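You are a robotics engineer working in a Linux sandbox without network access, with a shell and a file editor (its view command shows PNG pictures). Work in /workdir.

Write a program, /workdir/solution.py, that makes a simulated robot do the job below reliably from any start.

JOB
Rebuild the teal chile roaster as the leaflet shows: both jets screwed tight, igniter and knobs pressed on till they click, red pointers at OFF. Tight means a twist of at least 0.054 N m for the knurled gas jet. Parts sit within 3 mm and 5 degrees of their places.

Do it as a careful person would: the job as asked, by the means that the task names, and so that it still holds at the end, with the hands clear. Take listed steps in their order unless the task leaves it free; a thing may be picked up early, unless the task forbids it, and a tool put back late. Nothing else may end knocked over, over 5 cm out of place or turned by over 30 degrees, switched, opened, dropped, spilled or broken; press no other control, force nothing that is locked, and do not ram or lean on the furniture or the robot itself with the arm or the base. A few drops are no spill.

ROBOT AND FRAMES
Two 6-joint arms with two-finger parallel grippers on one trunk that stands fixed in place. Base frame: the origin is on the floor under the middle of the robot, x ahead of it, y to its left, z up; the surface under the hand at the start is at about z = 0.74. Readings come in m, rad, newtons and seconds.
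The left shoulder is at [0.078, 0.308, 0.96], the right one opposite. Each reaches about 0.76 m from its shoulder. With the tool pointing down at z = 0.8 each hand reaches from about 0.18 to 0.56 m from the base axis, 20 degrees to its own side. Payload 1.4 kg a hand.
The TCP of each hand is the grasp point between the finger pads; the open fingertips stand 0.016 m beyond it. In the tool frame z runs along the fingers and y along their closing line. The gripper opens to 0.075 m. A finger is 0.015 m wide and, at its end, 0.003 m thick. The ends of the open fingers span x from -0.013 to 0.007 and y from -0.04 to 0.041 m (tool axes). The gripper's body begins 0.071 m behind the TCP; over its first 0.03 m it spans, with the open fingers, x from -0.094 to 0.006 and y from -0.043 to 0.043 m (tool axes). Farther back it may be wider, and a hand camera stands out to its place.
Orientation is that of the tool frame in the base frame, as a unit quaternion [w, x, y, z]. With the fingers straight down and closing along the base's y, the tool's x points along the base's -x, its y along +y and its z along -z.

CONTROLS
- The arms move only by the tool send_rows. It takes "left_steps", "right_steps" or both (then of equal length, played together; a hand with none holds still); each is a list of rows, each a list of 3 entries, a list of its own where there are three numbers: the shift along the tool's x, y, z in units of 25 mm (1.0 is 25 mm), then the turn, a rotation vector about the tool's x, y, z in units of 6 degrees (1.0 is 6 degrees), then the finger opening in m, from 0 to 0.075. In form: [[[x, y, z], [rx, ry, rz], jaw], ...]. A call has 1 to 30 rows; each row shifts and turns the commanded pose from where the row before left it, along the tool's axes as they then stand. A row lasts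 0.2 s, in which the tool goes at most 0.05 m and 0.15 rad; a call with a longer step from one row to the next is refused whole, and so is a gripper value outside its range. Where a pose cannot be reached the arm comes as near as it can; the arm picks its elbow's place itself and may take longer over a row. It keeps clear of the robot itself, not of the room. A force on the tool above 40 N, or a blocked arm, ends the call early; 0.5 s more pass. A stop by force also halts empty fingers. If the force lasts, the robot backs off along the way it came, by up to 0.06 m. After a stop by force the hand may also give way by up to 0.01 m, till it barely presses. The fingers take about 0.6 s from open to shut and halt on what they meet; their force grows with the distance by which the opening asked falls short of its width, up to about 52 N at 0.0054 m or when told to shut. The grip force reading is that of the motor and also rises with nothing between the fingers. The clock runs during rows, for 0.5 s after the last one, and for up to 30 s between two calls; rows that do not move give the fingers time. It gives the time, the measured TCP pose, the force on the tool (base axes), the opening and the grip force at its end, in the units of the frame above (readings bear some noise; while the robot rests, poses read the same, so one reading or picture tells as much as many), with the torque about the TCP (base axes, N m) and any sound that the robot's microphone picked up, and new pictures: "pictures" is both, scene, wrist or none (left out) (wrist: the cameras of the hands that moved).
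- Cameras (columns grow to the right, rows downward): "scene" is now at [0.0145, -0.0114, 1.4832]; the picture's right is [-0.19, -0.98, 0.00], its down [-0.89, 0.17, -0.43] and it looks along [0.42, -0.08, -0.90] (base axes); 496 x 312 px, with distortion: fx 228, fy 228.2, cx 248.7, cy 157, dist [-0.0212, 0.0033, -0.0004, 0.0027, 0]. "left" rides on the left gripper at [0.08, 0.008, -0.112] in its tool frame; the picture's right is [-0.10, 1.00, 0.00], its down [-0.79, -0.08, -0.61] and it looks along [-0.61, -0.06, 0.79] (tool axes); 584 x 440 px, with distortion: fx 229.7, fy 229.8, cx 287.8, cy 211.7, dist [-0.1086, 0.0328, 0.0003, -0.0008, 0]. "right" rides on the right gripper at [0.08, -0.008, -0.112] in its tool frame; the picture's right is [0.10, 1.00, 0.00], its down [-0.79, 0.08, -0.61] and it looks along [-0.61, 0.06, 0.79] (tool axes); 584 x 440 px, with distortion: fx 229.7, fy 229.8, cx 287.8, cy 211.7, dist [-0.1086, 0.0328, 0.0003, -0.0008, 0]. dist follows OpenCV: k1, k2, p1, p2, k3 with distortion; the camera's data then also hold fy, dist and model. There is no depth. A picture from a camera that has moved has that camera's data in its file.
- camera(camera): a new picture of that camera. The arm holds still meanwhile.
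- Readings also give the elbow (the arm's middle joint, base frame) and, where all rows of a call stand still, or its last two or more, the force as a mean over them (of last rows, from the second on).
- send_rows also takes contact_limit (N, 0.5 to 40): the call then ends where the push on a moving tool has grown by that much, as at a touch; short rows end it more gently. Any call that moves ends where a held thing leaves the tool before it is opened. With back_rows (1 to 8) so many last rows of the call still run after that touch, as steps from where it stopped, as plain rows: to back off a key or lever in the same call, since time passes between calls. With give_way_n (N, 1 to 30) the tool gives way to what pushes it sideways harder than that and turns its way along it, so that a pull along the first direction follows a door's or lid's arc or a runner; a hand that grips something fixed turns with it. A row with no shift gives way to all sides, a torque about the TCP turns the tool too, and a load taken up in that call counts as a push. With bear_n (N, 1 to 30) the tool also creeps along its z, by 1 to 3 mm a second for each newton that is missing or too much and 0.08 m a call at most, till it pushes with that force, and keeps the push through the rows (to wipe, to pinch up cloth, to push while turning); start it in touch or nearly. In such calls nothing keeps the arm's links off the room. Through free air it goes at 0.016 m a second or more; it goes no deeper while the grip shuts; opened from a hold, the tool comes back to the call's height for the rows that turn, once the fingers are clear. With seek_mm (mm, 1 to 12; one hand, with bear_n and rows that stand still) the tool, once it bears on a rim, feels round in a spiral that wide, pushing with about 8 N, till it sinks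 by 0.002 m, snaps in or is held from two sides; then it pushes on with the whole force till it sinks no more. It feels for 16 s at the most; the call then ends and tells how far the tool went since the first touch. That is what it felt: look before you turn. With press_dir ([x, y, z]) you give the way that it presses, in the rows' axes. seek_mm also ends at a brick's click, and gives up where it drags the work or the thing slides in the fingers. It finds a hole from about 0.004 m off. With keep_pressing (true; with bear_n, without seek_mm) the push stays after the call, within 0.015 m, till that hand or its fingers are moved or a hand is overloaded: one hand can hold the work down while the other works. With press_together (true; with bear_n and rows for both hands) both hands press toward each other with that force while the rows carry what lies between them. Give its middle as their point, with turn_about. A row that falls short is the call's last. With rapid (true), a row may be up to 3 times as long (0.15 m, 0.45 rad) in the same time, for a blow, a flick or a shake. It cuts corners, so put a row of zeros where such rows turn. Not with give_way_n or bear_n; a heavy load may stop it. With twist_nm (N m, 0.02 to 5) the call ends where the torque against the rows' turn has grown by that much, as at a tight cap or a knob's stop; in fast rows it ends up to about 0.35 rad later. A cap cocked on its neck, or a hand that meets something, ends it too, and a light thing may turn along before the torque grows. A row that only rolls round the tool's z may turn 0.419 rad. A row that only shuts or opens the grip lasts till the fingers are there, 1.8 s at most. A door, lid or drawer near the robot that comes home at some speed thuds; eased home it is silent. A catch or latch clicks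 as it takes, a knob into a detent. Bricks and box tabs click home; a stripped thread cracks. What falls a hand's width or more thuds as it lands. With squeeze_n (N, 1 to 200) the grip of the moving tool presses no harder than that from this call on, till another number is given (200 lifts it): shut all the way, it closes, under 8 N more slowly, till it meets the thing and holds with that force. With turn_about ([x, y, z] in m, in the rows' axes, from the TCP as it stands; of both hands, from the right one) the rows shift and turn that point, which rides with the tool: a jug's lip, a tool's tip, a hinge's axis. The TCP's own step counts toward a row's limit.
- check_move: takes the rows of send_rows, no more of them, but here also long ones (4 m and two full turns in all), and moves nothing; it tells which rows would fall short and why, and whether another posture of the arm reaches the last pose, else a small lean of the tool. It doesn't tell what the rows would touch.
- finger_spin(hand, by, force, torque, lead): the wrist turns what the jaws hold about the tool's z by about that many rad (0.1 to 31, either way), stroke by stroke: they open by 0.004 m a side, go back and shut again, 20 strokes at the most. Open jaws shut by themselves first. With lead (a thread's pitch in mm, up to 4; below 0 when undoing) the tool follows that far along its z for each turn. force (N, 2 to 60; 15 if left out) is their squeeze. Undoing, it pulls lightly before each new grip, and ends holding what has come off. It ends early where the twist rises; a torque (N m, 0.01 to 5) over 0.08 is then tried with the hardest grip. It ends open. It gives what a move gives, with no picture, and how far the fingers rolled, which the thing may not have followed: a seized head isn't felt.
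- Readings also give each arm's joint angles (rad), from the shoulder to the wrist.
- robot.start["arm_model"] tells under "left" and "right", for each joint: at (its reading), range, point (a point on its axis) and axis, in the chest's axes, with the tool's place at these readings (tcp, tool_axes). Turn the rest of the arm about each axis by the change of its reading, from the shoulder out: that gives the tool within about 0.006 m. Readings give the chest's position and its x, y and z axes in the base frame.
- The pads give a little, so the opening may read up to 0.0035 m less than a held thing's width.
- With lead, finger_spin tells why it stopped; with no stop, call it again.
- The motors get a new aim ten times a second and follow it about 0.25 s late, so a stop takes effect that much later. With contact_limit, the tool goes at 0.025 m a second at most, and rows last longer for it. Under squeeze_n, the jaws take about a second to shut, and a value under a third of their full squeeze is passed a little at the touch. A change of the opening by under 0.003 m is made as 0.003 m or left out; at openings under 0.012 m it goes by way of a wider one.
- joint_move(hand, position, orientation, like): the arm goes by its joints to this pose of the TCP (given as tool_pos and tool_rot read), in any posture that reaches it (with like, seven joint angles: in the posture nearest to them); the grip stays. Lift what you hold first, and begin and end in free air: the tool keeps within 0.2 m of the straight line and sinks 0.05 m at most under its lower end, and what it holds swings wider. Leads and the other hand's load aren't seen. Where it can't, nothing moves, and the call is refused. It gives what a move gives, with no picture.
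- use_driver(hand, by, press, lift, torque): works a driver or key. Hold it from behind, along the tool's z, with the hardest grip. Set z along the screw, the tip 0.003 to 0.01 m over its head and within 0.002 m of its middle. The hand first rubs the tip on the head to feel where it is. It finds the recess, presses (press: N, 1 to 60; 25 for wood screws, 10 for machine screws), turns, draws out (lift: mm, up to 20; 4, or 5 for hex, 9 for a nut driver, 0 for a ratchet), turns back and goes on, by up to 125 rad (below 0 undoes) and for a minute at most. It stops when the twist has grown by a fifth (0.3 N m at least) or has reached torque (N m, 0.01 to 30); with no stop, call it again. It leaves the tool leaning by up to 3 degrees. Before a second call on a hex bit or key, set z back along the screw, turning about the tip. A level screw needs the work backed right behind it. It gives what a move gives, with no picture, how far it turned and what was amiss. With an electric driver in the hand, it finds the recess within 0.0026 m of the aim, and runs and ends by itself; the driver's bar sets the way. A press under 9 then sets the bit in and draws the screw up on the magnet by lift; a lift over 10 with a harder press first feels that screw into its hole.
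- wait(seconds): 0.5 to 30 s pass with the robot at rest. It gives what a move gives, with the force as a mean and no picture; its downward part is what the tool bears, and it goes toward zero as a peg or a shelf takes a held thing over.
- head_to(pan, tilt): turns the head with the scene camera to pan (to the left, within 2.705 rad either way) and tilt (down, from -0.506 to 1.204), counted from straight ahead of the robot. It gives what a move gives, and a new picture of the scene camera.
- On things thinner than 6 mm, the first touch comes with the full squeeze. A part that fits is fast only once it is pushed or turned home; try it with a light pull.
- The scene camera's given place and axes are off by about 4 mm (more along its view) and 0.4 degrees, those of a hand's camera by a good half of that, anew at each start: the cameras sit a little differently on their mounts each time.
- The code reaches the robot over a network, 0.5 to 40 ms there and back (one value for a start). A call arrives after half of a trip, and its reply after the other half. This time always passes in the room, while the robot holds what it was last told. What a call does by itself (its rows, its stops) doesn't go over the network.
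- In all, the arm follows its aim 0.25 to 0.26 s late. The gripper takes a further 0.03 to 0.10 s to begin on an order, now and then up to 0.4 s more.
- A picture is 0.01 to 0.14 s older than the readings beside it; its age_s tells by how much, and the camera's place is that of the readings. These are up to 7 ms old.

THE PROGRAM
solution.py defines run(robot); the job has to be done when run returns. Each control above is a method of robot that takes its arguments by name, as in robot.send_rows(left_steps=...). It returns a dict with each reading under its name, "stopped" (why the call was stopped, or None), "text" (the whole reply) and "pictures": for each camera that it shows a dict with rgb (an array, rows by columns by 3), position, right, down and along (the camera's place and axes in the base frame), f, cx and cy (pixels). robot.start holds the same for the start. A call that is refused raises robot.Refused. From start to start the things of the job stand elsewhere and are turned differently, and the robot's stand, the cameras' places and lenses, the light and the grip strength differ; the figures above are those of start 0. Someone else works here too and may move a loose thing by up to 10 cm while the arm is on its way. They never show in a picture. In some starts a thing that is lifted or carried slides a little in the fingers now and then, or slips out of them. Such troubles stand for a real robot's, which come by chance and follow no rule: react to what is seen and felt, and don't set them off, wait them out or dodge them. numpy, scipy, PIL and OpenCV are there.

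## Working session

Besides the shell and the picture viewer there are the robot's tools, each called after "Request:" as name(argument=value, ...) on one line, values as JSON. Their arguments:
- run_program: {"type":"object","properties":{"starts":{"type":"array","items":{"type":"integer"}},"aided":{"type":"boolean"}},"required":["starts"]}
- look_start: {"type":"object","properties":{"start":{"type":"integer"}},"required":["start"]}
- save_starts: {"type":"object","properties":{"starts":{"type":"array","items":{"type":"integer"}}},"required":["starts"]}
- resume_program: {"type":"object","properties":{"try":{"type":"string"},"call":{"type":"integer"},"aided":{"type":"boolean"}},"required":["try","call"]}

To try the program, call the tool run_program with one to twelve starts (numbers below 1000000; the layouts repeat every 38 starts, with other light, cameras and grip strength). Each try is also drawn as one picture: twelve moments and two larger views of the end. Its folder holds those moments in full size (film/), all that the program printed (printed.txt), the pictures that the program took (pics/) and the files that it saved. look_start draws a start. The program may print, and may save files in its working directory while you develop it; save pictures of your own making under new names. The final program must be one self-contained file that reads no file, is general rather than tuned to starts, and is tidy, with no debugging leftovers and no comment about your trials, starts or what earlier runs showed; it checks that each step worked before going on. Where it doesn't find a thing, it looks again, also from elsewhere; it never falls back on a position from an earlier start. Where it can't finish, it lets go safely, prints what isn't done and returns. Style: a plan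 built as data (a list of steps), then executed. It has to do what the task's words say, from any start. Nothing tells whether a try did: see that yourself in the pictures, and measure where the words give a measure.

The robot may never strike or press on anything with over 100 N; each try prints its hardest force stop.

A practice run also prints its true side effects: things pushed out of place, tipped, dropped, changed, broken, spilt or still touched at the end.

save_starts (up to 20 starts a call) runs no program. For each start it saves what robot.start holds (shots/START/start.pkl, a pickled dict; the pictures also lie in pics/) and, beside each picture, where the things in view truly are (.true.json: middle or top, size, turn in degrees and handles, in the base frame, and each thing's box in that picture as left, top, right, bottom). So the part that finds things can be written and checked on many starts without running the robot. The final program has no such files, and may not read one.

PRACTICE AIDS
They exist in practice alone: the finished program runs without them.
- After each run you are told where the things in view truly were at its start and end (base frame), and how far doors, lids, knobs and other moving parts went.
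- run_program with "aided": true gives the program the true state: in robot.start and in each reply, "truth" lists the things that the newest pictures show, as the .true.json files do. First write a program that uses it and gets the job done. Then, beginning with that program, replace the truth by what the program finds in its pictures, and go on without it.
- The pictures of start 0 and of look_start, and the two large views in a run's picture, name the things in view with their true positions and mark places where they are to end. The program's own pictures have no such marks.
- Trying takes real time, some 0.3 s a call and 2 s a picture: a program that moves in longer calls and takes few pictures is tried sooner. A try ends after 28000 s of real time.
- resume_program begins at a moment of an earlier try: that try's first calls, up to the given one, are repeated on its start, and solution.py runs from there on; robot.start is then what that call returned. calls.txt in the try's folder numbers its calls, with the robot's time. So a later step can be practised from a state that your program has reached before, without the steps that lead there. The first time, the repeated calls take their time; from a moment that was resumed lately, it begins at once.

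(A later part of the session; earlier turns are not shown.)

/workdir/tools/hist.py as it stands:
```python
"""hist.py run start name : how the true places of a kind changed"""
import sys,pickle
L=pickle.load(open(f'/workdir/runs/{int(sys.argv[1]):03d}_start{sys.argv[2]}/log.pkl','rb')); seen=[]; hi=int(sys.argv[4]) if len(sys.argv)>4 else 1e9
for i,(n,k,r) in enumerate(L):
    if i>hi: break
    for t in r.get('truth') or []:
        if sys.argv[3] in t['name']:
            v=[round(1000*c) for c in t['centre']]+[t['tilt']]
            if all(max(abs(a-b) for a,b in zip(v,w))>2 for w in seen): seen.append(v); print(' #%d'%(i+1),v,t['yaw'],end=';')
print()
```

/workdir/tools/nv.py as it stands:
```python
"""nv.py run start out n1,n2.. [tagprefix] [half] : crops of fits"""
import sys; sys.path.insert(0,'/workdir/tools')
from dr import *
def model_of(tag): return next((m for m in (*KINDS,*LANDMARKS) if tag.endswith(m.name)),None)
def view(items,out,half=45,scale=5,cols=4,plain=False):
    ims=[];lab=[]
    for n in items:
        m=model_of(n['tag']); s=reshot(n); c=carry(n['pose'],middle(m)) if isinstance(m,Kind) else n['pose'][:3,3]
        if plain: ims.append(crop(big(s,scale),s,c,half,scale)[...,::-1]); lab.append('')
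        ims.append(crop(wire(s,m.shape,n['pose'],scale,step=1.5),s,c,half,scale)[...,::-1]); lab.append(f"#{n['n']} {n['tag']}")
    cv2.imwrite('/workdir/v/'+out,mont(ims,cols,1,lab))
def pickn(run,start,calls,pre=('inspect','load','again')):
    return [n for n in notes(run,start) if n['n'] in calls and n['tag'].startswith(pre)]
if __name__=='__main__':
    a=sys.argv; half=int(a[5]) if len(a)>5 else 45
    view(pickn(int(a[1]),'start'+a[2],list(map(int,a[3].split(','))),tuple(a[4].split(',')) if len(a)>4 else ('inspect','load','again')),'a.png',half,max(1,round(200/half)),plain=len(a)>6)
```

View /workdir/v/a.png

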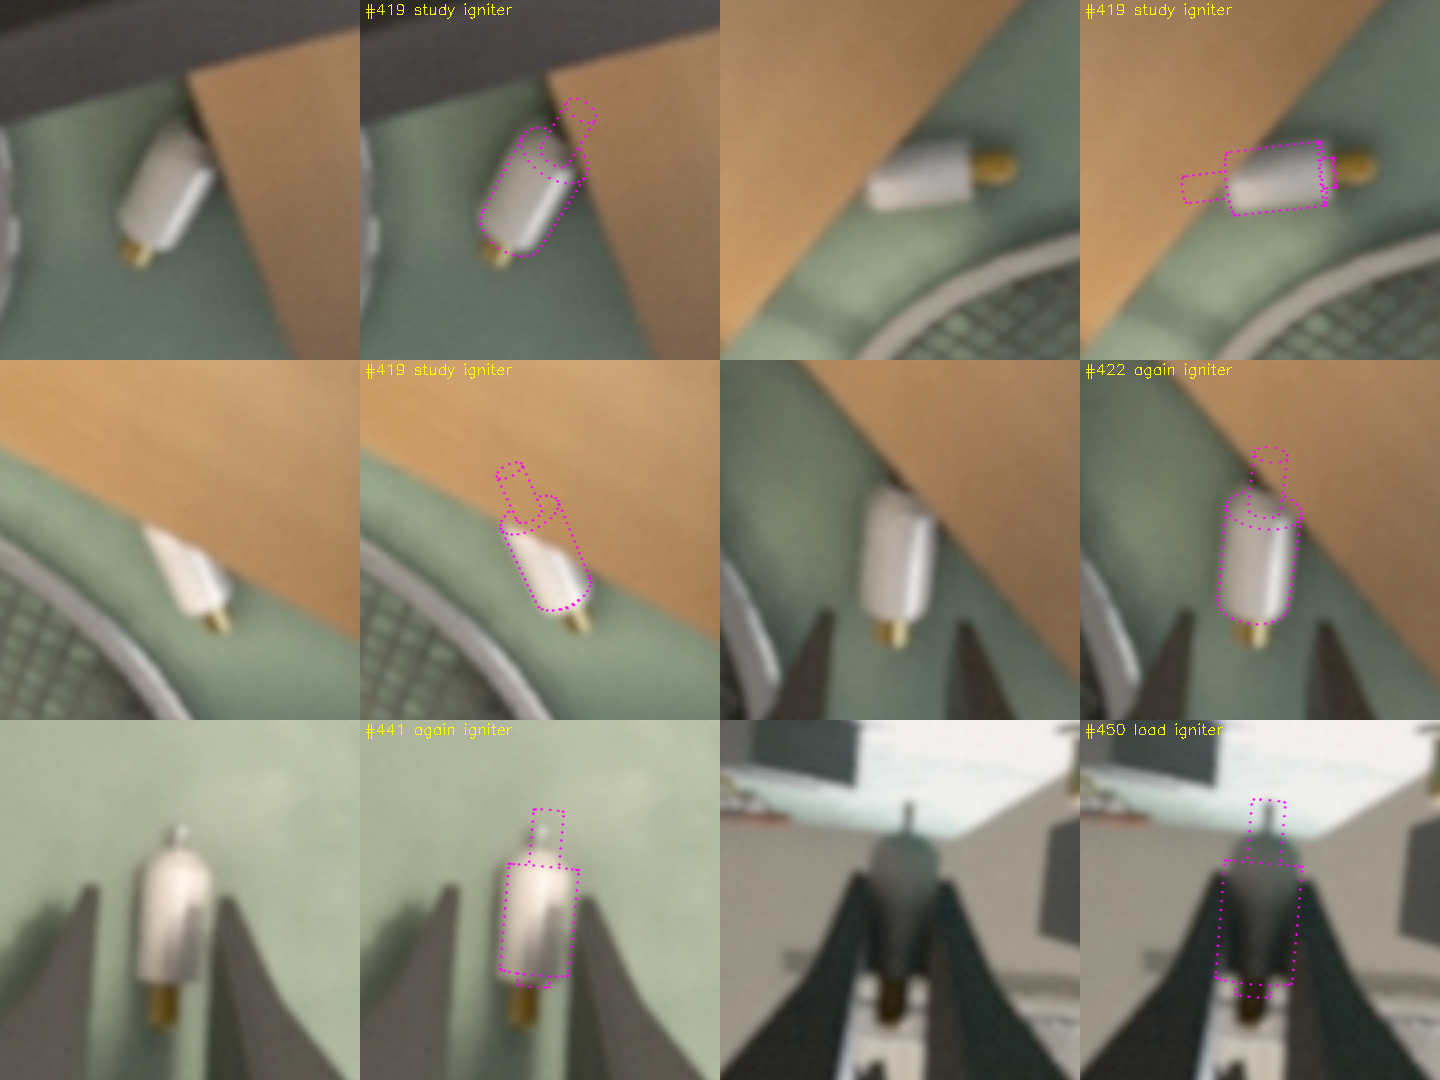

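```bash
cd /workdir && awk -F'[# ]' '$2>=100 && $2<=150' runs/052_start27/log.txt | grep -v "sight board\|sight roaster" | grep -i "jet\|TROUBLE\|route\|stand\|grip" | cut -c1-200 | head -30; awk -F'[# ]' '$2>=256 && $2<=483' runs/052_start32/log.txt | grep -v "sight " | cut -c1-230 | head -90; python - <<'EOF'
import sys; sys.path.insert(0,'/workdir/tools')
from nv import *
view(pickn(52,'start27',[117],('study',))+pickn(52,'start32',[329,456],('study',)),'a.png',30,6,6,True)
EOF
```

```text
#107 t173 sight stand s0.87 n248 (3.3 1.2 -1.3 | 0.2 0.4 0.3) 5.06 
#107 t173 stock gas jet (419.5 -135.4 762.0 | yaw -0.3 tilt 0.0) s0.49 n35 1.05 | err [-2.6 -0.4 -0. ] tilt 0
#107 t173 stock gas jet (468.6 -134.2 762.0 | yaw -0.2 tilt 0.0) s0.31 n35 0.72 | err [0.5 0.8 0. ] tilt 0
#107 t173 stock gas jet (416.1 -140.8 761.9 | yaw 0.0 tilt 0.0) s0.51 n35 1.09 | err [-6.  -5.8 -0.1] tilt 0
#107 t173 stock gas jet (419.5 -135.4 762.0 | yaw -0.0 tilt 0.0) s0.49 n35 1.05 | err [-2.6 -0.4 -0. ] tilt 0
#107 t173 stock gas jet (468.7 -134.2 762.0 | yaw 0.2 tilt 0.0) s0.31 n35 0.71 | err [0.6 0.8 0. ] tilt 0
#110 t181 sight stand s0.88 n150 (4.4 1.7 -0.1 | 0.6 -0.3 -0.3) 3.73 
#114 t191 stock gas jet (585.7 419.7 746.0 | yaw -0.7 tilt 0.0) s0.42 n34 0.71 | err [117.6 554.7 -16. ] tilt 0
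#114 t191 stock gas jet (605.6 406.8 746.0 | yaw 0.0 tilt 0.0) s0.40 n33 0.21 | err [137.5 541.8 -16. ] tilt 0
#117 t197 ===== seat_part screw in the left gas jet real 220 cpu 16
#120 t202 sight stand s0.98 n170 (-0.7 0.7 1.2 | -0.1 -0.3 -0.1) 3.16 
#120 t202 stock gas jet (418.5 -137.3 762.0 | yaw 1.8 tilt 0.0) s0.92 n35 1.57 | err [-3.6 -2.3 -0. ] tilt 0
#120 t202 stock gas jet (465.4 -137.5 762.0 | yaw 2.6 tilt 0.0) s0.87 n35 1.37 | err [-2.7 -2.5 -0. ] tilt 0
#120 t202 route 1.17 right (418.5 -137.3 762.0 | yaw 1.8 tilt 0.0) (420.0 -137.2 781.5 | yaw 0.0 tilt 0.0)
#124 t216 sight stand s0.98 n170 (-0.3 0.4 -0.7 | 0.0 0.2 0.1) 1.32 
#124 t216 again gas jet (418.3 -137.5 761.9 | yaw 1.9 tilt 0.1) s0.70 n57 | err [-3.8 -2.5 -0.1] tilt 0
#127 t221 gripped 14.10 13.70 (-0.6 0.2 0.1 | 0.0 0.2 0.1)
#131 t231 load gas jet (352.3 67.9 819.3 | yaw 163.3 tilt 0.3) s0.83 n35 (1.5 0.3 0.6 | 0.3 -0.6 -0.1) | err [-1.6 -1.2  1.3] rel [ 1.9 -1.7  1.3] true [-0.2 26.4 18. ] tilt 0
#256 t436 ===== seat_part screw in the right gas jet real 516 cpu 21
#256 t436 route 102.48 right (458.7 -134.6 769.3 | yaw -2.9 tilt 90.0) (465.1 -134.9 782.1 | yaw -3.0 tilt 5.0)
#260 t446 again gas jet (461.8 -133.8 769.3 | yaw -7.4 tilt 90.0) s0.48 n62 | err [ 1.7  0.2 -0.6] tilt 0
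#264 t455 reached (-0.3 -0.8 -1.3 | -0.3 -0.1 0.1)
#265 t456 gripped 13.70 13.70 (-0.5 -0.8 -0.7 | -0.3 0.0 0.1)
#266 t457 station 81.75 False (300.0 -326.0 747.3 | yaw 90.0 tilt 90.0)
#269 t465 load gas jet (301.1 -323.1 764.5 | yaw 89.9 tilt 89.9) s0.38 n49 (-3.8 -0.1 -0.9 | -0.0 0.5 -0.1) | err [-2.9  4.9  3.6] tilt 1
#271 t470 poised (0.3 -0.1 8.9 | -0.1 0.1 0.2) [0. 0.] w13.7 bend 2.26
#274 t477 lowered (-0.3 0.4 2.2 | -0.1 0.1 -0.2) 2.23 w13.7 bend 2.27
#277 t480 route 25.60 right (299.4 -325.5 747.3 | yaw 89.8 tilt 90.0) (299.4 -307.5 756.7 | yaw 89.8 tilt 35.0)
#280 t486 again gas jet (299.9 -325.5 747.3 | yaw 89.2 tilt 90.0) s0.55 n58 | err [-4.   0.5 -0.6] tilt 0
#285 t496 reached (1.1 -0.9 1.6 | -0.4 -0.2 0.3)
#286 t498 gripped 13.70 13.70 (-0.4 -1.4 1.8 | -0.5 -0.1 0.1)
#287 t499 station 15.58 True (351.3 38.1 803.0 | yaw 81.2 tilt 0.0)
#290 t505 load gas jet (347.1 37.7 815.6 | yaw 82.0 tilt 0.8) s0.67 n50 (1.2 0.1 0.1 | 0.0 -0.0 -0.0) | err [-2.8  1.7 -0.4] rel [-0.6 -2.1 -0.4] true [ -3.7 -20.   16. ] tilt 89
#294 t515 poised (1.5 1.0 9.8 | 0.3 -0.3 0.1) [0. 0.] w13.7 bend 1.99
#299 t526 lowered (-0.5 0.4 1.5 | 0.0 0.0 0.2) 1.51 w13.2 bend 2.00
#305 t535 inspect gas jet (352.7 37.9 805.2 | yaw 81.5 tilt 0.2) s0.23 n57 | err [ -4.3 -27.2   6.2] rel [ -5.3 -30.6   6.2] true [ 6.3  8.1 -1. ] tilt 90
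#308 t540 inspect gas jet (348.7 42.5 806.4 | yaw 81.0 tilt 0.4) s0.16 n60 | err [ -8.3 -22.5   7.4] rel [ -8.8 -25.5   7.4] true [ 6.3  8.1 -1. ] tilt 90
#311 t544 inspect gas jet (352.6 35.7 806.2 | yaw 81.4 tilt 0.8) s0.24 n60 | err [ -4.4 -29.5   7.2] rel [ -5.7 -32.9   7.2] true [ 6.3  8.1 -1. ] tilt 90
#314 t547 inspect gas jet (353.9 33.0 806.6 | yaw 81.3 tilt 1.5) s0.26 n54 | err [ -3.  -32.3   7.6] rel [ -4.6 -35.6   7.6] true [ 6.3  8.1 -1. ] tilt 90
#314 t547 verdict False False [ 6.4 30.4 -4. ] 90
#314 t547 TROUBLE the gas jet does not sit right
#320 t558 again pan support (441.6 -234.7 745.9 | yaw -0.5 tilt 0.0) s0.78 n49 | err [-3.1  0.1  0.4] tilt 0 dyaw -0.5
#320 t558 again gas knob (350.3 326.2 740.1 | yaw 16.0 tilt 0.0) s0.43 n55 | err [-2.8  5.2  0.1] tilt 0 dyaw 3.0
#320 t558 again gas knob (387.7 259.6 740.0 | yaw -149.1 tilt 0.0) s0.74 n59 | err [-2.2  5.6 -0. ] tilt 0 dyaw 2.9
#320 t558 stock gas jet (354.2 65.9 799.3 | yaw -0.0 tilt 0.0) s0.64 n40 1.59 | err [-2.9  0.9  0.3] rel [-0.7 -2.6  0.3] true [ 6.3  8.1 -1. ] tilt 90
#320 t558 stock gas jet (354.3 65.9 799.3 | yaw -0.0 tilt 0.0) s0.64 n40 0.64 | err [-2.8  0.9  0.3] rel [-0.6 -2.6  0.3] true [ 6.3  8.1 -1. ] tilt 90
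#320 t558 stock gas jet (354.3 65.9 799.3 | yaw -0.0 tilt 0.0) s0.64 n40 0.64 | err [-2.8  0.9  0.3] rel [-0.6 -2.6  0.3] true [ 6.3  8.1 -1. ] tilt 90
#320 t558 stock gas jet (354.3 65.9 799.3 | yaw -0.0 tilt 0.0) s0.64 n40 0.64 | err [-2.8  0.9  0.3] rel [-0.6 -2.6  0.3] true [ 6.3  8.1 -1. ] tilt 90
#329 t573 study gas jet (353.4 66.0 799.3 | yaw -0.2 tilt 0.0) 1.41 | err [-3.7  1.   0.3] rel [-1.5 -2.7  0.3] true [ 6.3  8.1 -1. ] tilt 90
#329 t573 route 0.00 left (353.4 66.0 799.3 | yaw -0.2 tilt 0.0) (353.4 64.5 818.8 | yaw -163.7 tilt 0.0)
#332 t581 again gas jet (355.2 65.3 799.3 | yaw 0.2 tilt 0.1) s0.75 n57 | err [-1.9  0.3  0.3] rel [ 0.1 -3.7  0.3] true [ 6.3  8.1 -1. ] tilt 90
#338 t593 reached (-0.4 -0.2 -0.5 | 0.0 0.0 -0.0)
#339 t594 gripped 13.20 13.70 (-0.8 -0.3 -0.1 | 0.2 0.0 -0.0)
#340 t595 station 0.01 True (351.6 38.0 803.0 | yaw 6.2 tilt 0.0)
#343 t599 load gas jet (351.2 38.3 817.6 | yaw 6.3 tilt 0.8) s0.81 n31 (1.2 -0.2 0.6 | 0.1 -0.3 0.0) | err [-2.8  0.3 -0.4] rel [-0.9 -3.6 -0.4] true [  0.5 -18.4  18. ] tilt 91
#347 t608 poised (0.1 0.3 9.9 | -0.1 -0.0 0.1) [0. 0.] w13.2 bend 1.17
#351 t616 lowered (1.1 -1.2 3.0 | -0.3 -0.4 -0.0) 3.01 w13.2 bend 1.19
#355 t624 poised (0.1 -2.2 8.1 | 0.0 0.0 -0.1) [ 0.  -1.8] w13.2 bend 1.16
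#358 t630 lowered (-0.3 -2.1 3.2 | 0.0 -0.1 -0.0) 3.25 w13.2 bend 1.17
#363 t640 poised (0.8 2.0 7.0 | 0.0 0.0 -0.0) [-0.   1.8] w13.2 bend 1.18
#366 t647 lowered (0.3 0.6 3.1 | -0.3 -0.4 -0.0) 3.13 w13.2 bend 1.20
#370 t654 poised (1.6 -1.5 9.9 | -0.2 -0.0 0.1) [ 1.5 -0.9] w13.2 bend 1.16
#373 t661 lowered (1.0 -1.5 2.9 | 0.0 -0.1 -0.0) 2.95 w13.2 bend 1.17
#378 t671 poised (-0.1 0.5 9.8 | -0.3 -0.1 0.3) [-1.5  0.9] w13.2 bend 1.18
#381 t677 lowered (-1.5 1.0 2.8 | -0.2 -0.2 -0.0) 2.83 w13.2 bend 1.20
#386 t687 poised (-1.8 0.3 7.8 | 0.3 0.2 0.2) [-1.5 -0.9] w13.2 bend 1.17
#390 t695 lowered (-1.8 -3.1 3.3 | -0.3 -0.3 -0.4) 3.31 w13.2 bend 1.19
#392 t698 poised (1.7 1.0 8.4 | -0.1 0.0 -0.0) [1.5 0.9] w13.2 bend 1.17
#395 t705 lowered (3.1 -1.5 3.0 | -0.1 -0.4 -0.0) 3.04 w13.2 bend 1.17
#399 t710 load gas jet (351.8 35.8 821.0 | yaw 6.3 tilt 0.3) s0.68 n33 (0.6 -0.3 0.2 | -0.0 -0.2 -0.1) | err [-3.3  1.9  0. ] rel [-1.3 -2.1  0. ] true [  1.1 -22.5  21. ] tilt 91
#400 t712 poised (0.1 0.2 9.5 | -0.2 0.1 -0.0) [0. 0.] w13.2 bend 1.17
#404 t720 lowered (1.1 -0.4 3.2 | -0.0 -0.7 -0.1) 3.18 w13.2 bend 1.18
#409 t730 poised (-0.2 -3.3 9.7 | 0.0 -0.0 -0.0) [ 0.1 -3.6] w13.2 bend 1.15
#413 t739 lowered (0.3 -4.3 3.0 | -0.5 -0.3 0.1) 2.98 w13.2 bend 1.17
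#418 t749 poised (0.1 2.6 7.8 | -0.1 -0.2 -0.0) [-0.1  3.6] w13.2 bend 1.19
#421 t755 lowered (-0.3 2.1 2.7 | -0.2 -0.1 -0.0) 2.65 w13.2 bend 1.19
#427 t761 inspect gas jet (346.2 40.2 803.7 | yaw 6.2 tilt 0.7) s0.23 n61 | err [-20.  -15.7   4.7] rel [-19.8 -17.9   4.7] true [14.3 -1.8 -1. ] tilt 90
#430 t767 inspect gas jet (350.3 46.4 808.8 | yaw 6.2 tilt 1.3) s0.39 n54 | err [-15.9  -9.5   9.8] rel [-15.1 -12.2   9.8] true [14.3 -1.8 -1. ] tilt 90
#433 t772 inspect gas jet (350.3 42.3 804.7 | yaw 6.3 tilt 0.3) s0.10 n61 | err [-15.9 -13.6   5.7] rel [-15.5 -16.4   5.7] true [14.3 -1.8 -1. ] tilt 90
#436 t775 inspect gas jet (351.6 44.2 805.5 | yaw 6.4 tilt 0.5) s0.27 n58 | err [-14.6 -11.7   6.5] rel [-14.  -14.9   6.5] true [14.3 -1.8 -1. ] tilt 90
#436 t775 verdict False False [14.4 20.5 -4. ] 90
#436 t775 TROUBLE the gas jet does not sit right
#441 t781 again pan support (441.8 -234.2 745.9 | yaw -0.7 tilt 0.1) s0.76 n50 | err [-2.9  0.5  0.4] tilt 0 dyaw -0.7
#441 t781 again gas knob (351.0 327.2 740.0 | yaw 16.1 tilt 0.0) s0.49 n55 | err [-2.1  6.2  0. ] tilt 0 dyaw 3.1
#441 t781 again gas knob (387.8 260.2 740.0 | yaw -151.7 tilt 0.1) s0.78 n59 | err [-2.1  6.2  0. ] tilt 0 dyaw 0.3
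#441 t781 stock gas jet (364.1 62.9 799.3 | yaw -0.0 tilt 0.0) s0.68 n40 0.83 | err [-2.   6.9  0.3] rel [0.6 2.4 0.3] true [14.3 -1.8 -1. ] tilt 90
#441 t781 stock gas jet (364.0 63.1 799.3 | yaw -0.0 tilt 0.0) s0.60 n40 0.73 | err [-2.1  7.1  0.3] rel [0.6 2.7 0.3] true [14.3 -1.8 -1. ] tilt 90
#444 t786 again roasting screen (624.3 -214.9 741.7 | yaw -90.3 tilt 0.5) s0.91 n342 | err [2.1 0.8 2. ] tilt 0 dyaw -0.3
#444 t786 again gas knob (386.9 258.2 740.0 | yaw -154.5 tilt 0.0) s0.54 n46 | err [-3.   4.2  0. ] tilt 0 dyaw -2.5
#444 t786 stock gas jet (365.4 59.8 801.7 | yaw 0.1 tilt 10.0) s0.73 n48 1.04 | err [-2.   3.3  2.5] rel [ 0.2 -1.2  2.5] true [14.3 -1.8 -1. ] tilt 90
#444 t786 stock gas jet (365.4 59.8 801.7 | yaw 0.2 tilt 9.9) s0.71 n48 1.02 | err [-2.   3.3  2.5] rel [ 0.2 -1.2  2.5] true [14.3 -1.8 -1. ] tilt 90
#444 t786 stock gas jet (363.8 60.9 799.3 | yaw -0.4 tilt 0.0) s0.58 n50 0.84 | err [-2.3  4.9  0.3] rel [0.  0.4 0.3] true [14.3 -1.8 -1. ] tilt 90
#447 t791 stock gas jet (463.2 -131.9 762.0 | yaw 1.5 tilt 0.0) s0.45 n44 0.47 | err [  97.1 -188.   -37. ] rel [  77.7 -202.3  -37. ] true [14.3 -1.8 -1. ] tilt 90
#447 t791 stock gas jet (343.4 39.2 799.3 | yaw 6.2 tilt 0.0) s0.35 n39 0.39 | err [-22.7 -16.8   0.3] rel [-22.7 -19.    0.3] true [14.3 -1.8 -1. ] tilt 90
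#447 t791 stock gas jet (367.2 62.9 799.3 | yaw 1.4 tilt 0.0) s0.93 n46 1.60 | err [1.1 6.9 0.3] rel [3.6 1.9 0.3] true [14.3 -1.8 -1. ] tilt 90
#447 t791 stock gas jet (367.2 62.9 799.3 | yaw 1.4 tilt 0.0) s0.93 n46 0.93 | err [1.1 6.9 0.3] rel [3.6 1.9 0.3] true [14.3 -1.8 -1. ] tilt 90
#447 t791 stock gas jet (367.2 62.9 799.3 | yaw 1.3 tilt 0.0) s0.93 n46 0.93 | err [1.1 6.9 0.3] rel [3.6 1.9 0.3] true [14.3 -1.8 -1. ] tilt 90
#447 t791 stock gas jet (356.9 52.2 799.0 | yaw 2.5 tilt 11.4) s0.66 n49 0.79 | err [-8.5 -2.4 -0.1] rel [-7.  -6.3 -0.1] true [14.3 -1.8 -1. ] tilt 90
#456 t805 study gas jet (370.7 62.6 806.3 | yaw -161.7 tilt 90.0) 1.65 | err [-2.9  4.1 -0.6] rel [-0.6 -0.3 -0.6] true [14.3 -1.8 -1. ] tilt 90
#456 t805 route 109.77 left (370.7 62.6 806.3 | yaw -161.7 tilt 90.0) (366.4 61.2 818.5 | yaw 15.6 tilt 0.0)
#459 t814 again gas jet (370.5 64.1 803.6 | yaw -140.7 tilt 88.9) s0.70 n60 | err [-1.4  2.7 -3.1] rel [ 0.9 -1.8 -3.1] true [14.3 -1.8 -1. ] tilt 90
#459 t814 TROUBLE the gas jet is not where it was
#461 t817 route 107.61 right (370.2 64.2 806.6 | yaw -137.9 tilt 90.0) (364.4 59.0 819.9 | yaw 42.1 tilt 15.0)
#465 t828 again gas jet (368.6 64.7 806.5 | yaw -137.0 tilt 90.0) s0.82 n67 | err [-3.2  3.3 -0.3] rel [-0.7 -1.1 -0.3] true [14.3 -1.8 -1. ] tilt 90
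#468 t834 reached (-0.6 0.3 0.5 | 0.2 -0.0 0.1)
#469 t836 gripped 13.40 13.70 (-0.4 -0.8 0.4 | 0.2 0.1 -0.1)
#470 t838 station 84.01 False (300.0 -194.0 747.3 | yaw -90.0 tilt 90.0)
#473 t844 load gas jet (298.5 -193.2 767.1 | yaw -89.9 tilt 89.3) s0.90 n40 (-0.9 -0.0 -0.1 | -0.0 -0.2 0.0) | err [-2.4  0.8 -0.9] tilt 92
```

View /workdir/v/a.png

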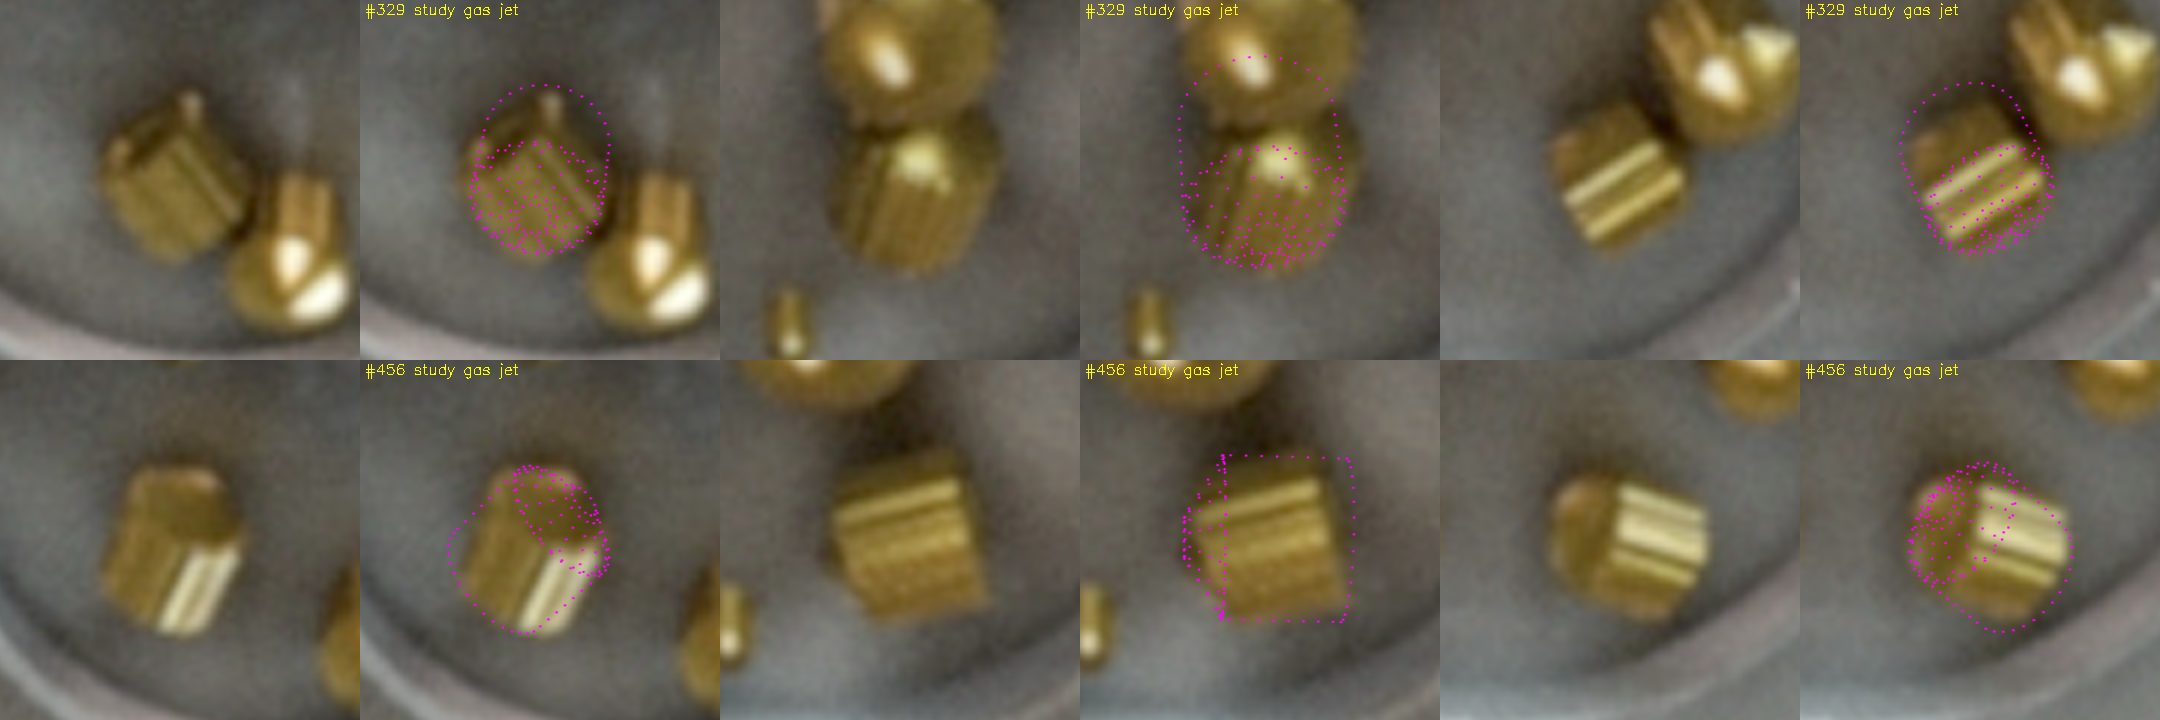

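```bash
cd /workdir && awk -F'[# ]' '$2>=95 && $2<=125' runs/052_start32/log.txt | grep -v "sight board\|sight roaster" | grep -i "jet\|TROUBLE\|route\|stand\|grip" | cut -c1-200 | head -30; python tools/hist.py 052 32 "knurled gas jet" 260 | head; python - <<'EOF'
import sys; sys.path.insert(0,'/workdir/tools')
from nv import *
view(pickn(52,'start32',[117],('study',))+pickn(52,'start24',[116],('study',))+pickn(52,'start37',[262],('study',)),'a.png',30,6,6,True)
EOF
```

```text
#97 t156 sight stand s0.90 n250 (2.3 -1.3 -1.3 | 0.4 0.3 0.3) 3.42 
#97 t156 stock gas jet (421.3 -133.9 761.9 | yaw 0.1 tilt 0.0) s0.73 n35 1.46 | err [-0.8  1.1 -0.1] tilt 0
#97 t156 stock gas jet (463.1 -139.3 761.2 | yaw 0.1 tilt 2.4) s0.58 n26 1.24 | err [-5.2 -4.  -0.8] tilt 0
#100 t163 sight stand s0.96 n125 (1.1 0.1 -0.2 | 0.2 -0.1 0.1) 0.73 
#104 t174 sight stand s0.96 n96 (-0.6 -0.0 0.7 | -0.1 -0.2 -0.0) 1.38 
#107 t180 ===== seat_part screw in the left gas jet real 221 cpu 13
#111 t192 sight stand s0.97 n165 (1.9 -0.2 -0.8 | 0.2 0.0 0.4) 3.05 
#114 t199 sight stand s0.94 n196 (-0.8 -0.3 -1.6 | 0.3 0.2 0.1) 1.25 
#117 t204 sight stand s1.00 n110 (0.2 -1.4 -0.7 | 0.3 0.0 -0.2) 2.98 
#117 t204 study gas jet (459.6 -135.1 769.3 | yaw -2.9 tilt 90.0) 1.47 | err [-0.4 -0.5 -0.5] tilt 0
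#117 t204 route 2.80 right (421.3 -135.4 762.0 | yaw 0.1 tilt 0.0) (422.8 -135.4 781.5 | yaw 90.0 tilt 0.0)
#120 t212 sight stand s0.99 n173 (-0.2 0.8 -2.1 | 0.3 0.3 0.2) 3.19 
#120 t212 again gas jet (420.4 -134.8 761.9 | yaw 0.0 tilt 0.1) s0.76 n58 | err [-1.7  0.2 -0.1] tilt 0
#125 t221 gripped 14.00 13.70 (-0.4 -0.2 0.5 | 0.3 -0.1 0.0)
 #1 [422, -135, 770, 0] -90.0; #1 [468, -135, 770, 0] -90.0; #126 [422, -135, 784, 0] -90.0; #127 [349, 80, 825, 1] -144.0; #130 [351, 79, 818, 0] -143.0; #131 [349, 77, 815, 0] -143.0; #136 [350, 79, 811, 0] -143.0; #220 [350, 79, 808, 0] 73.0;
```

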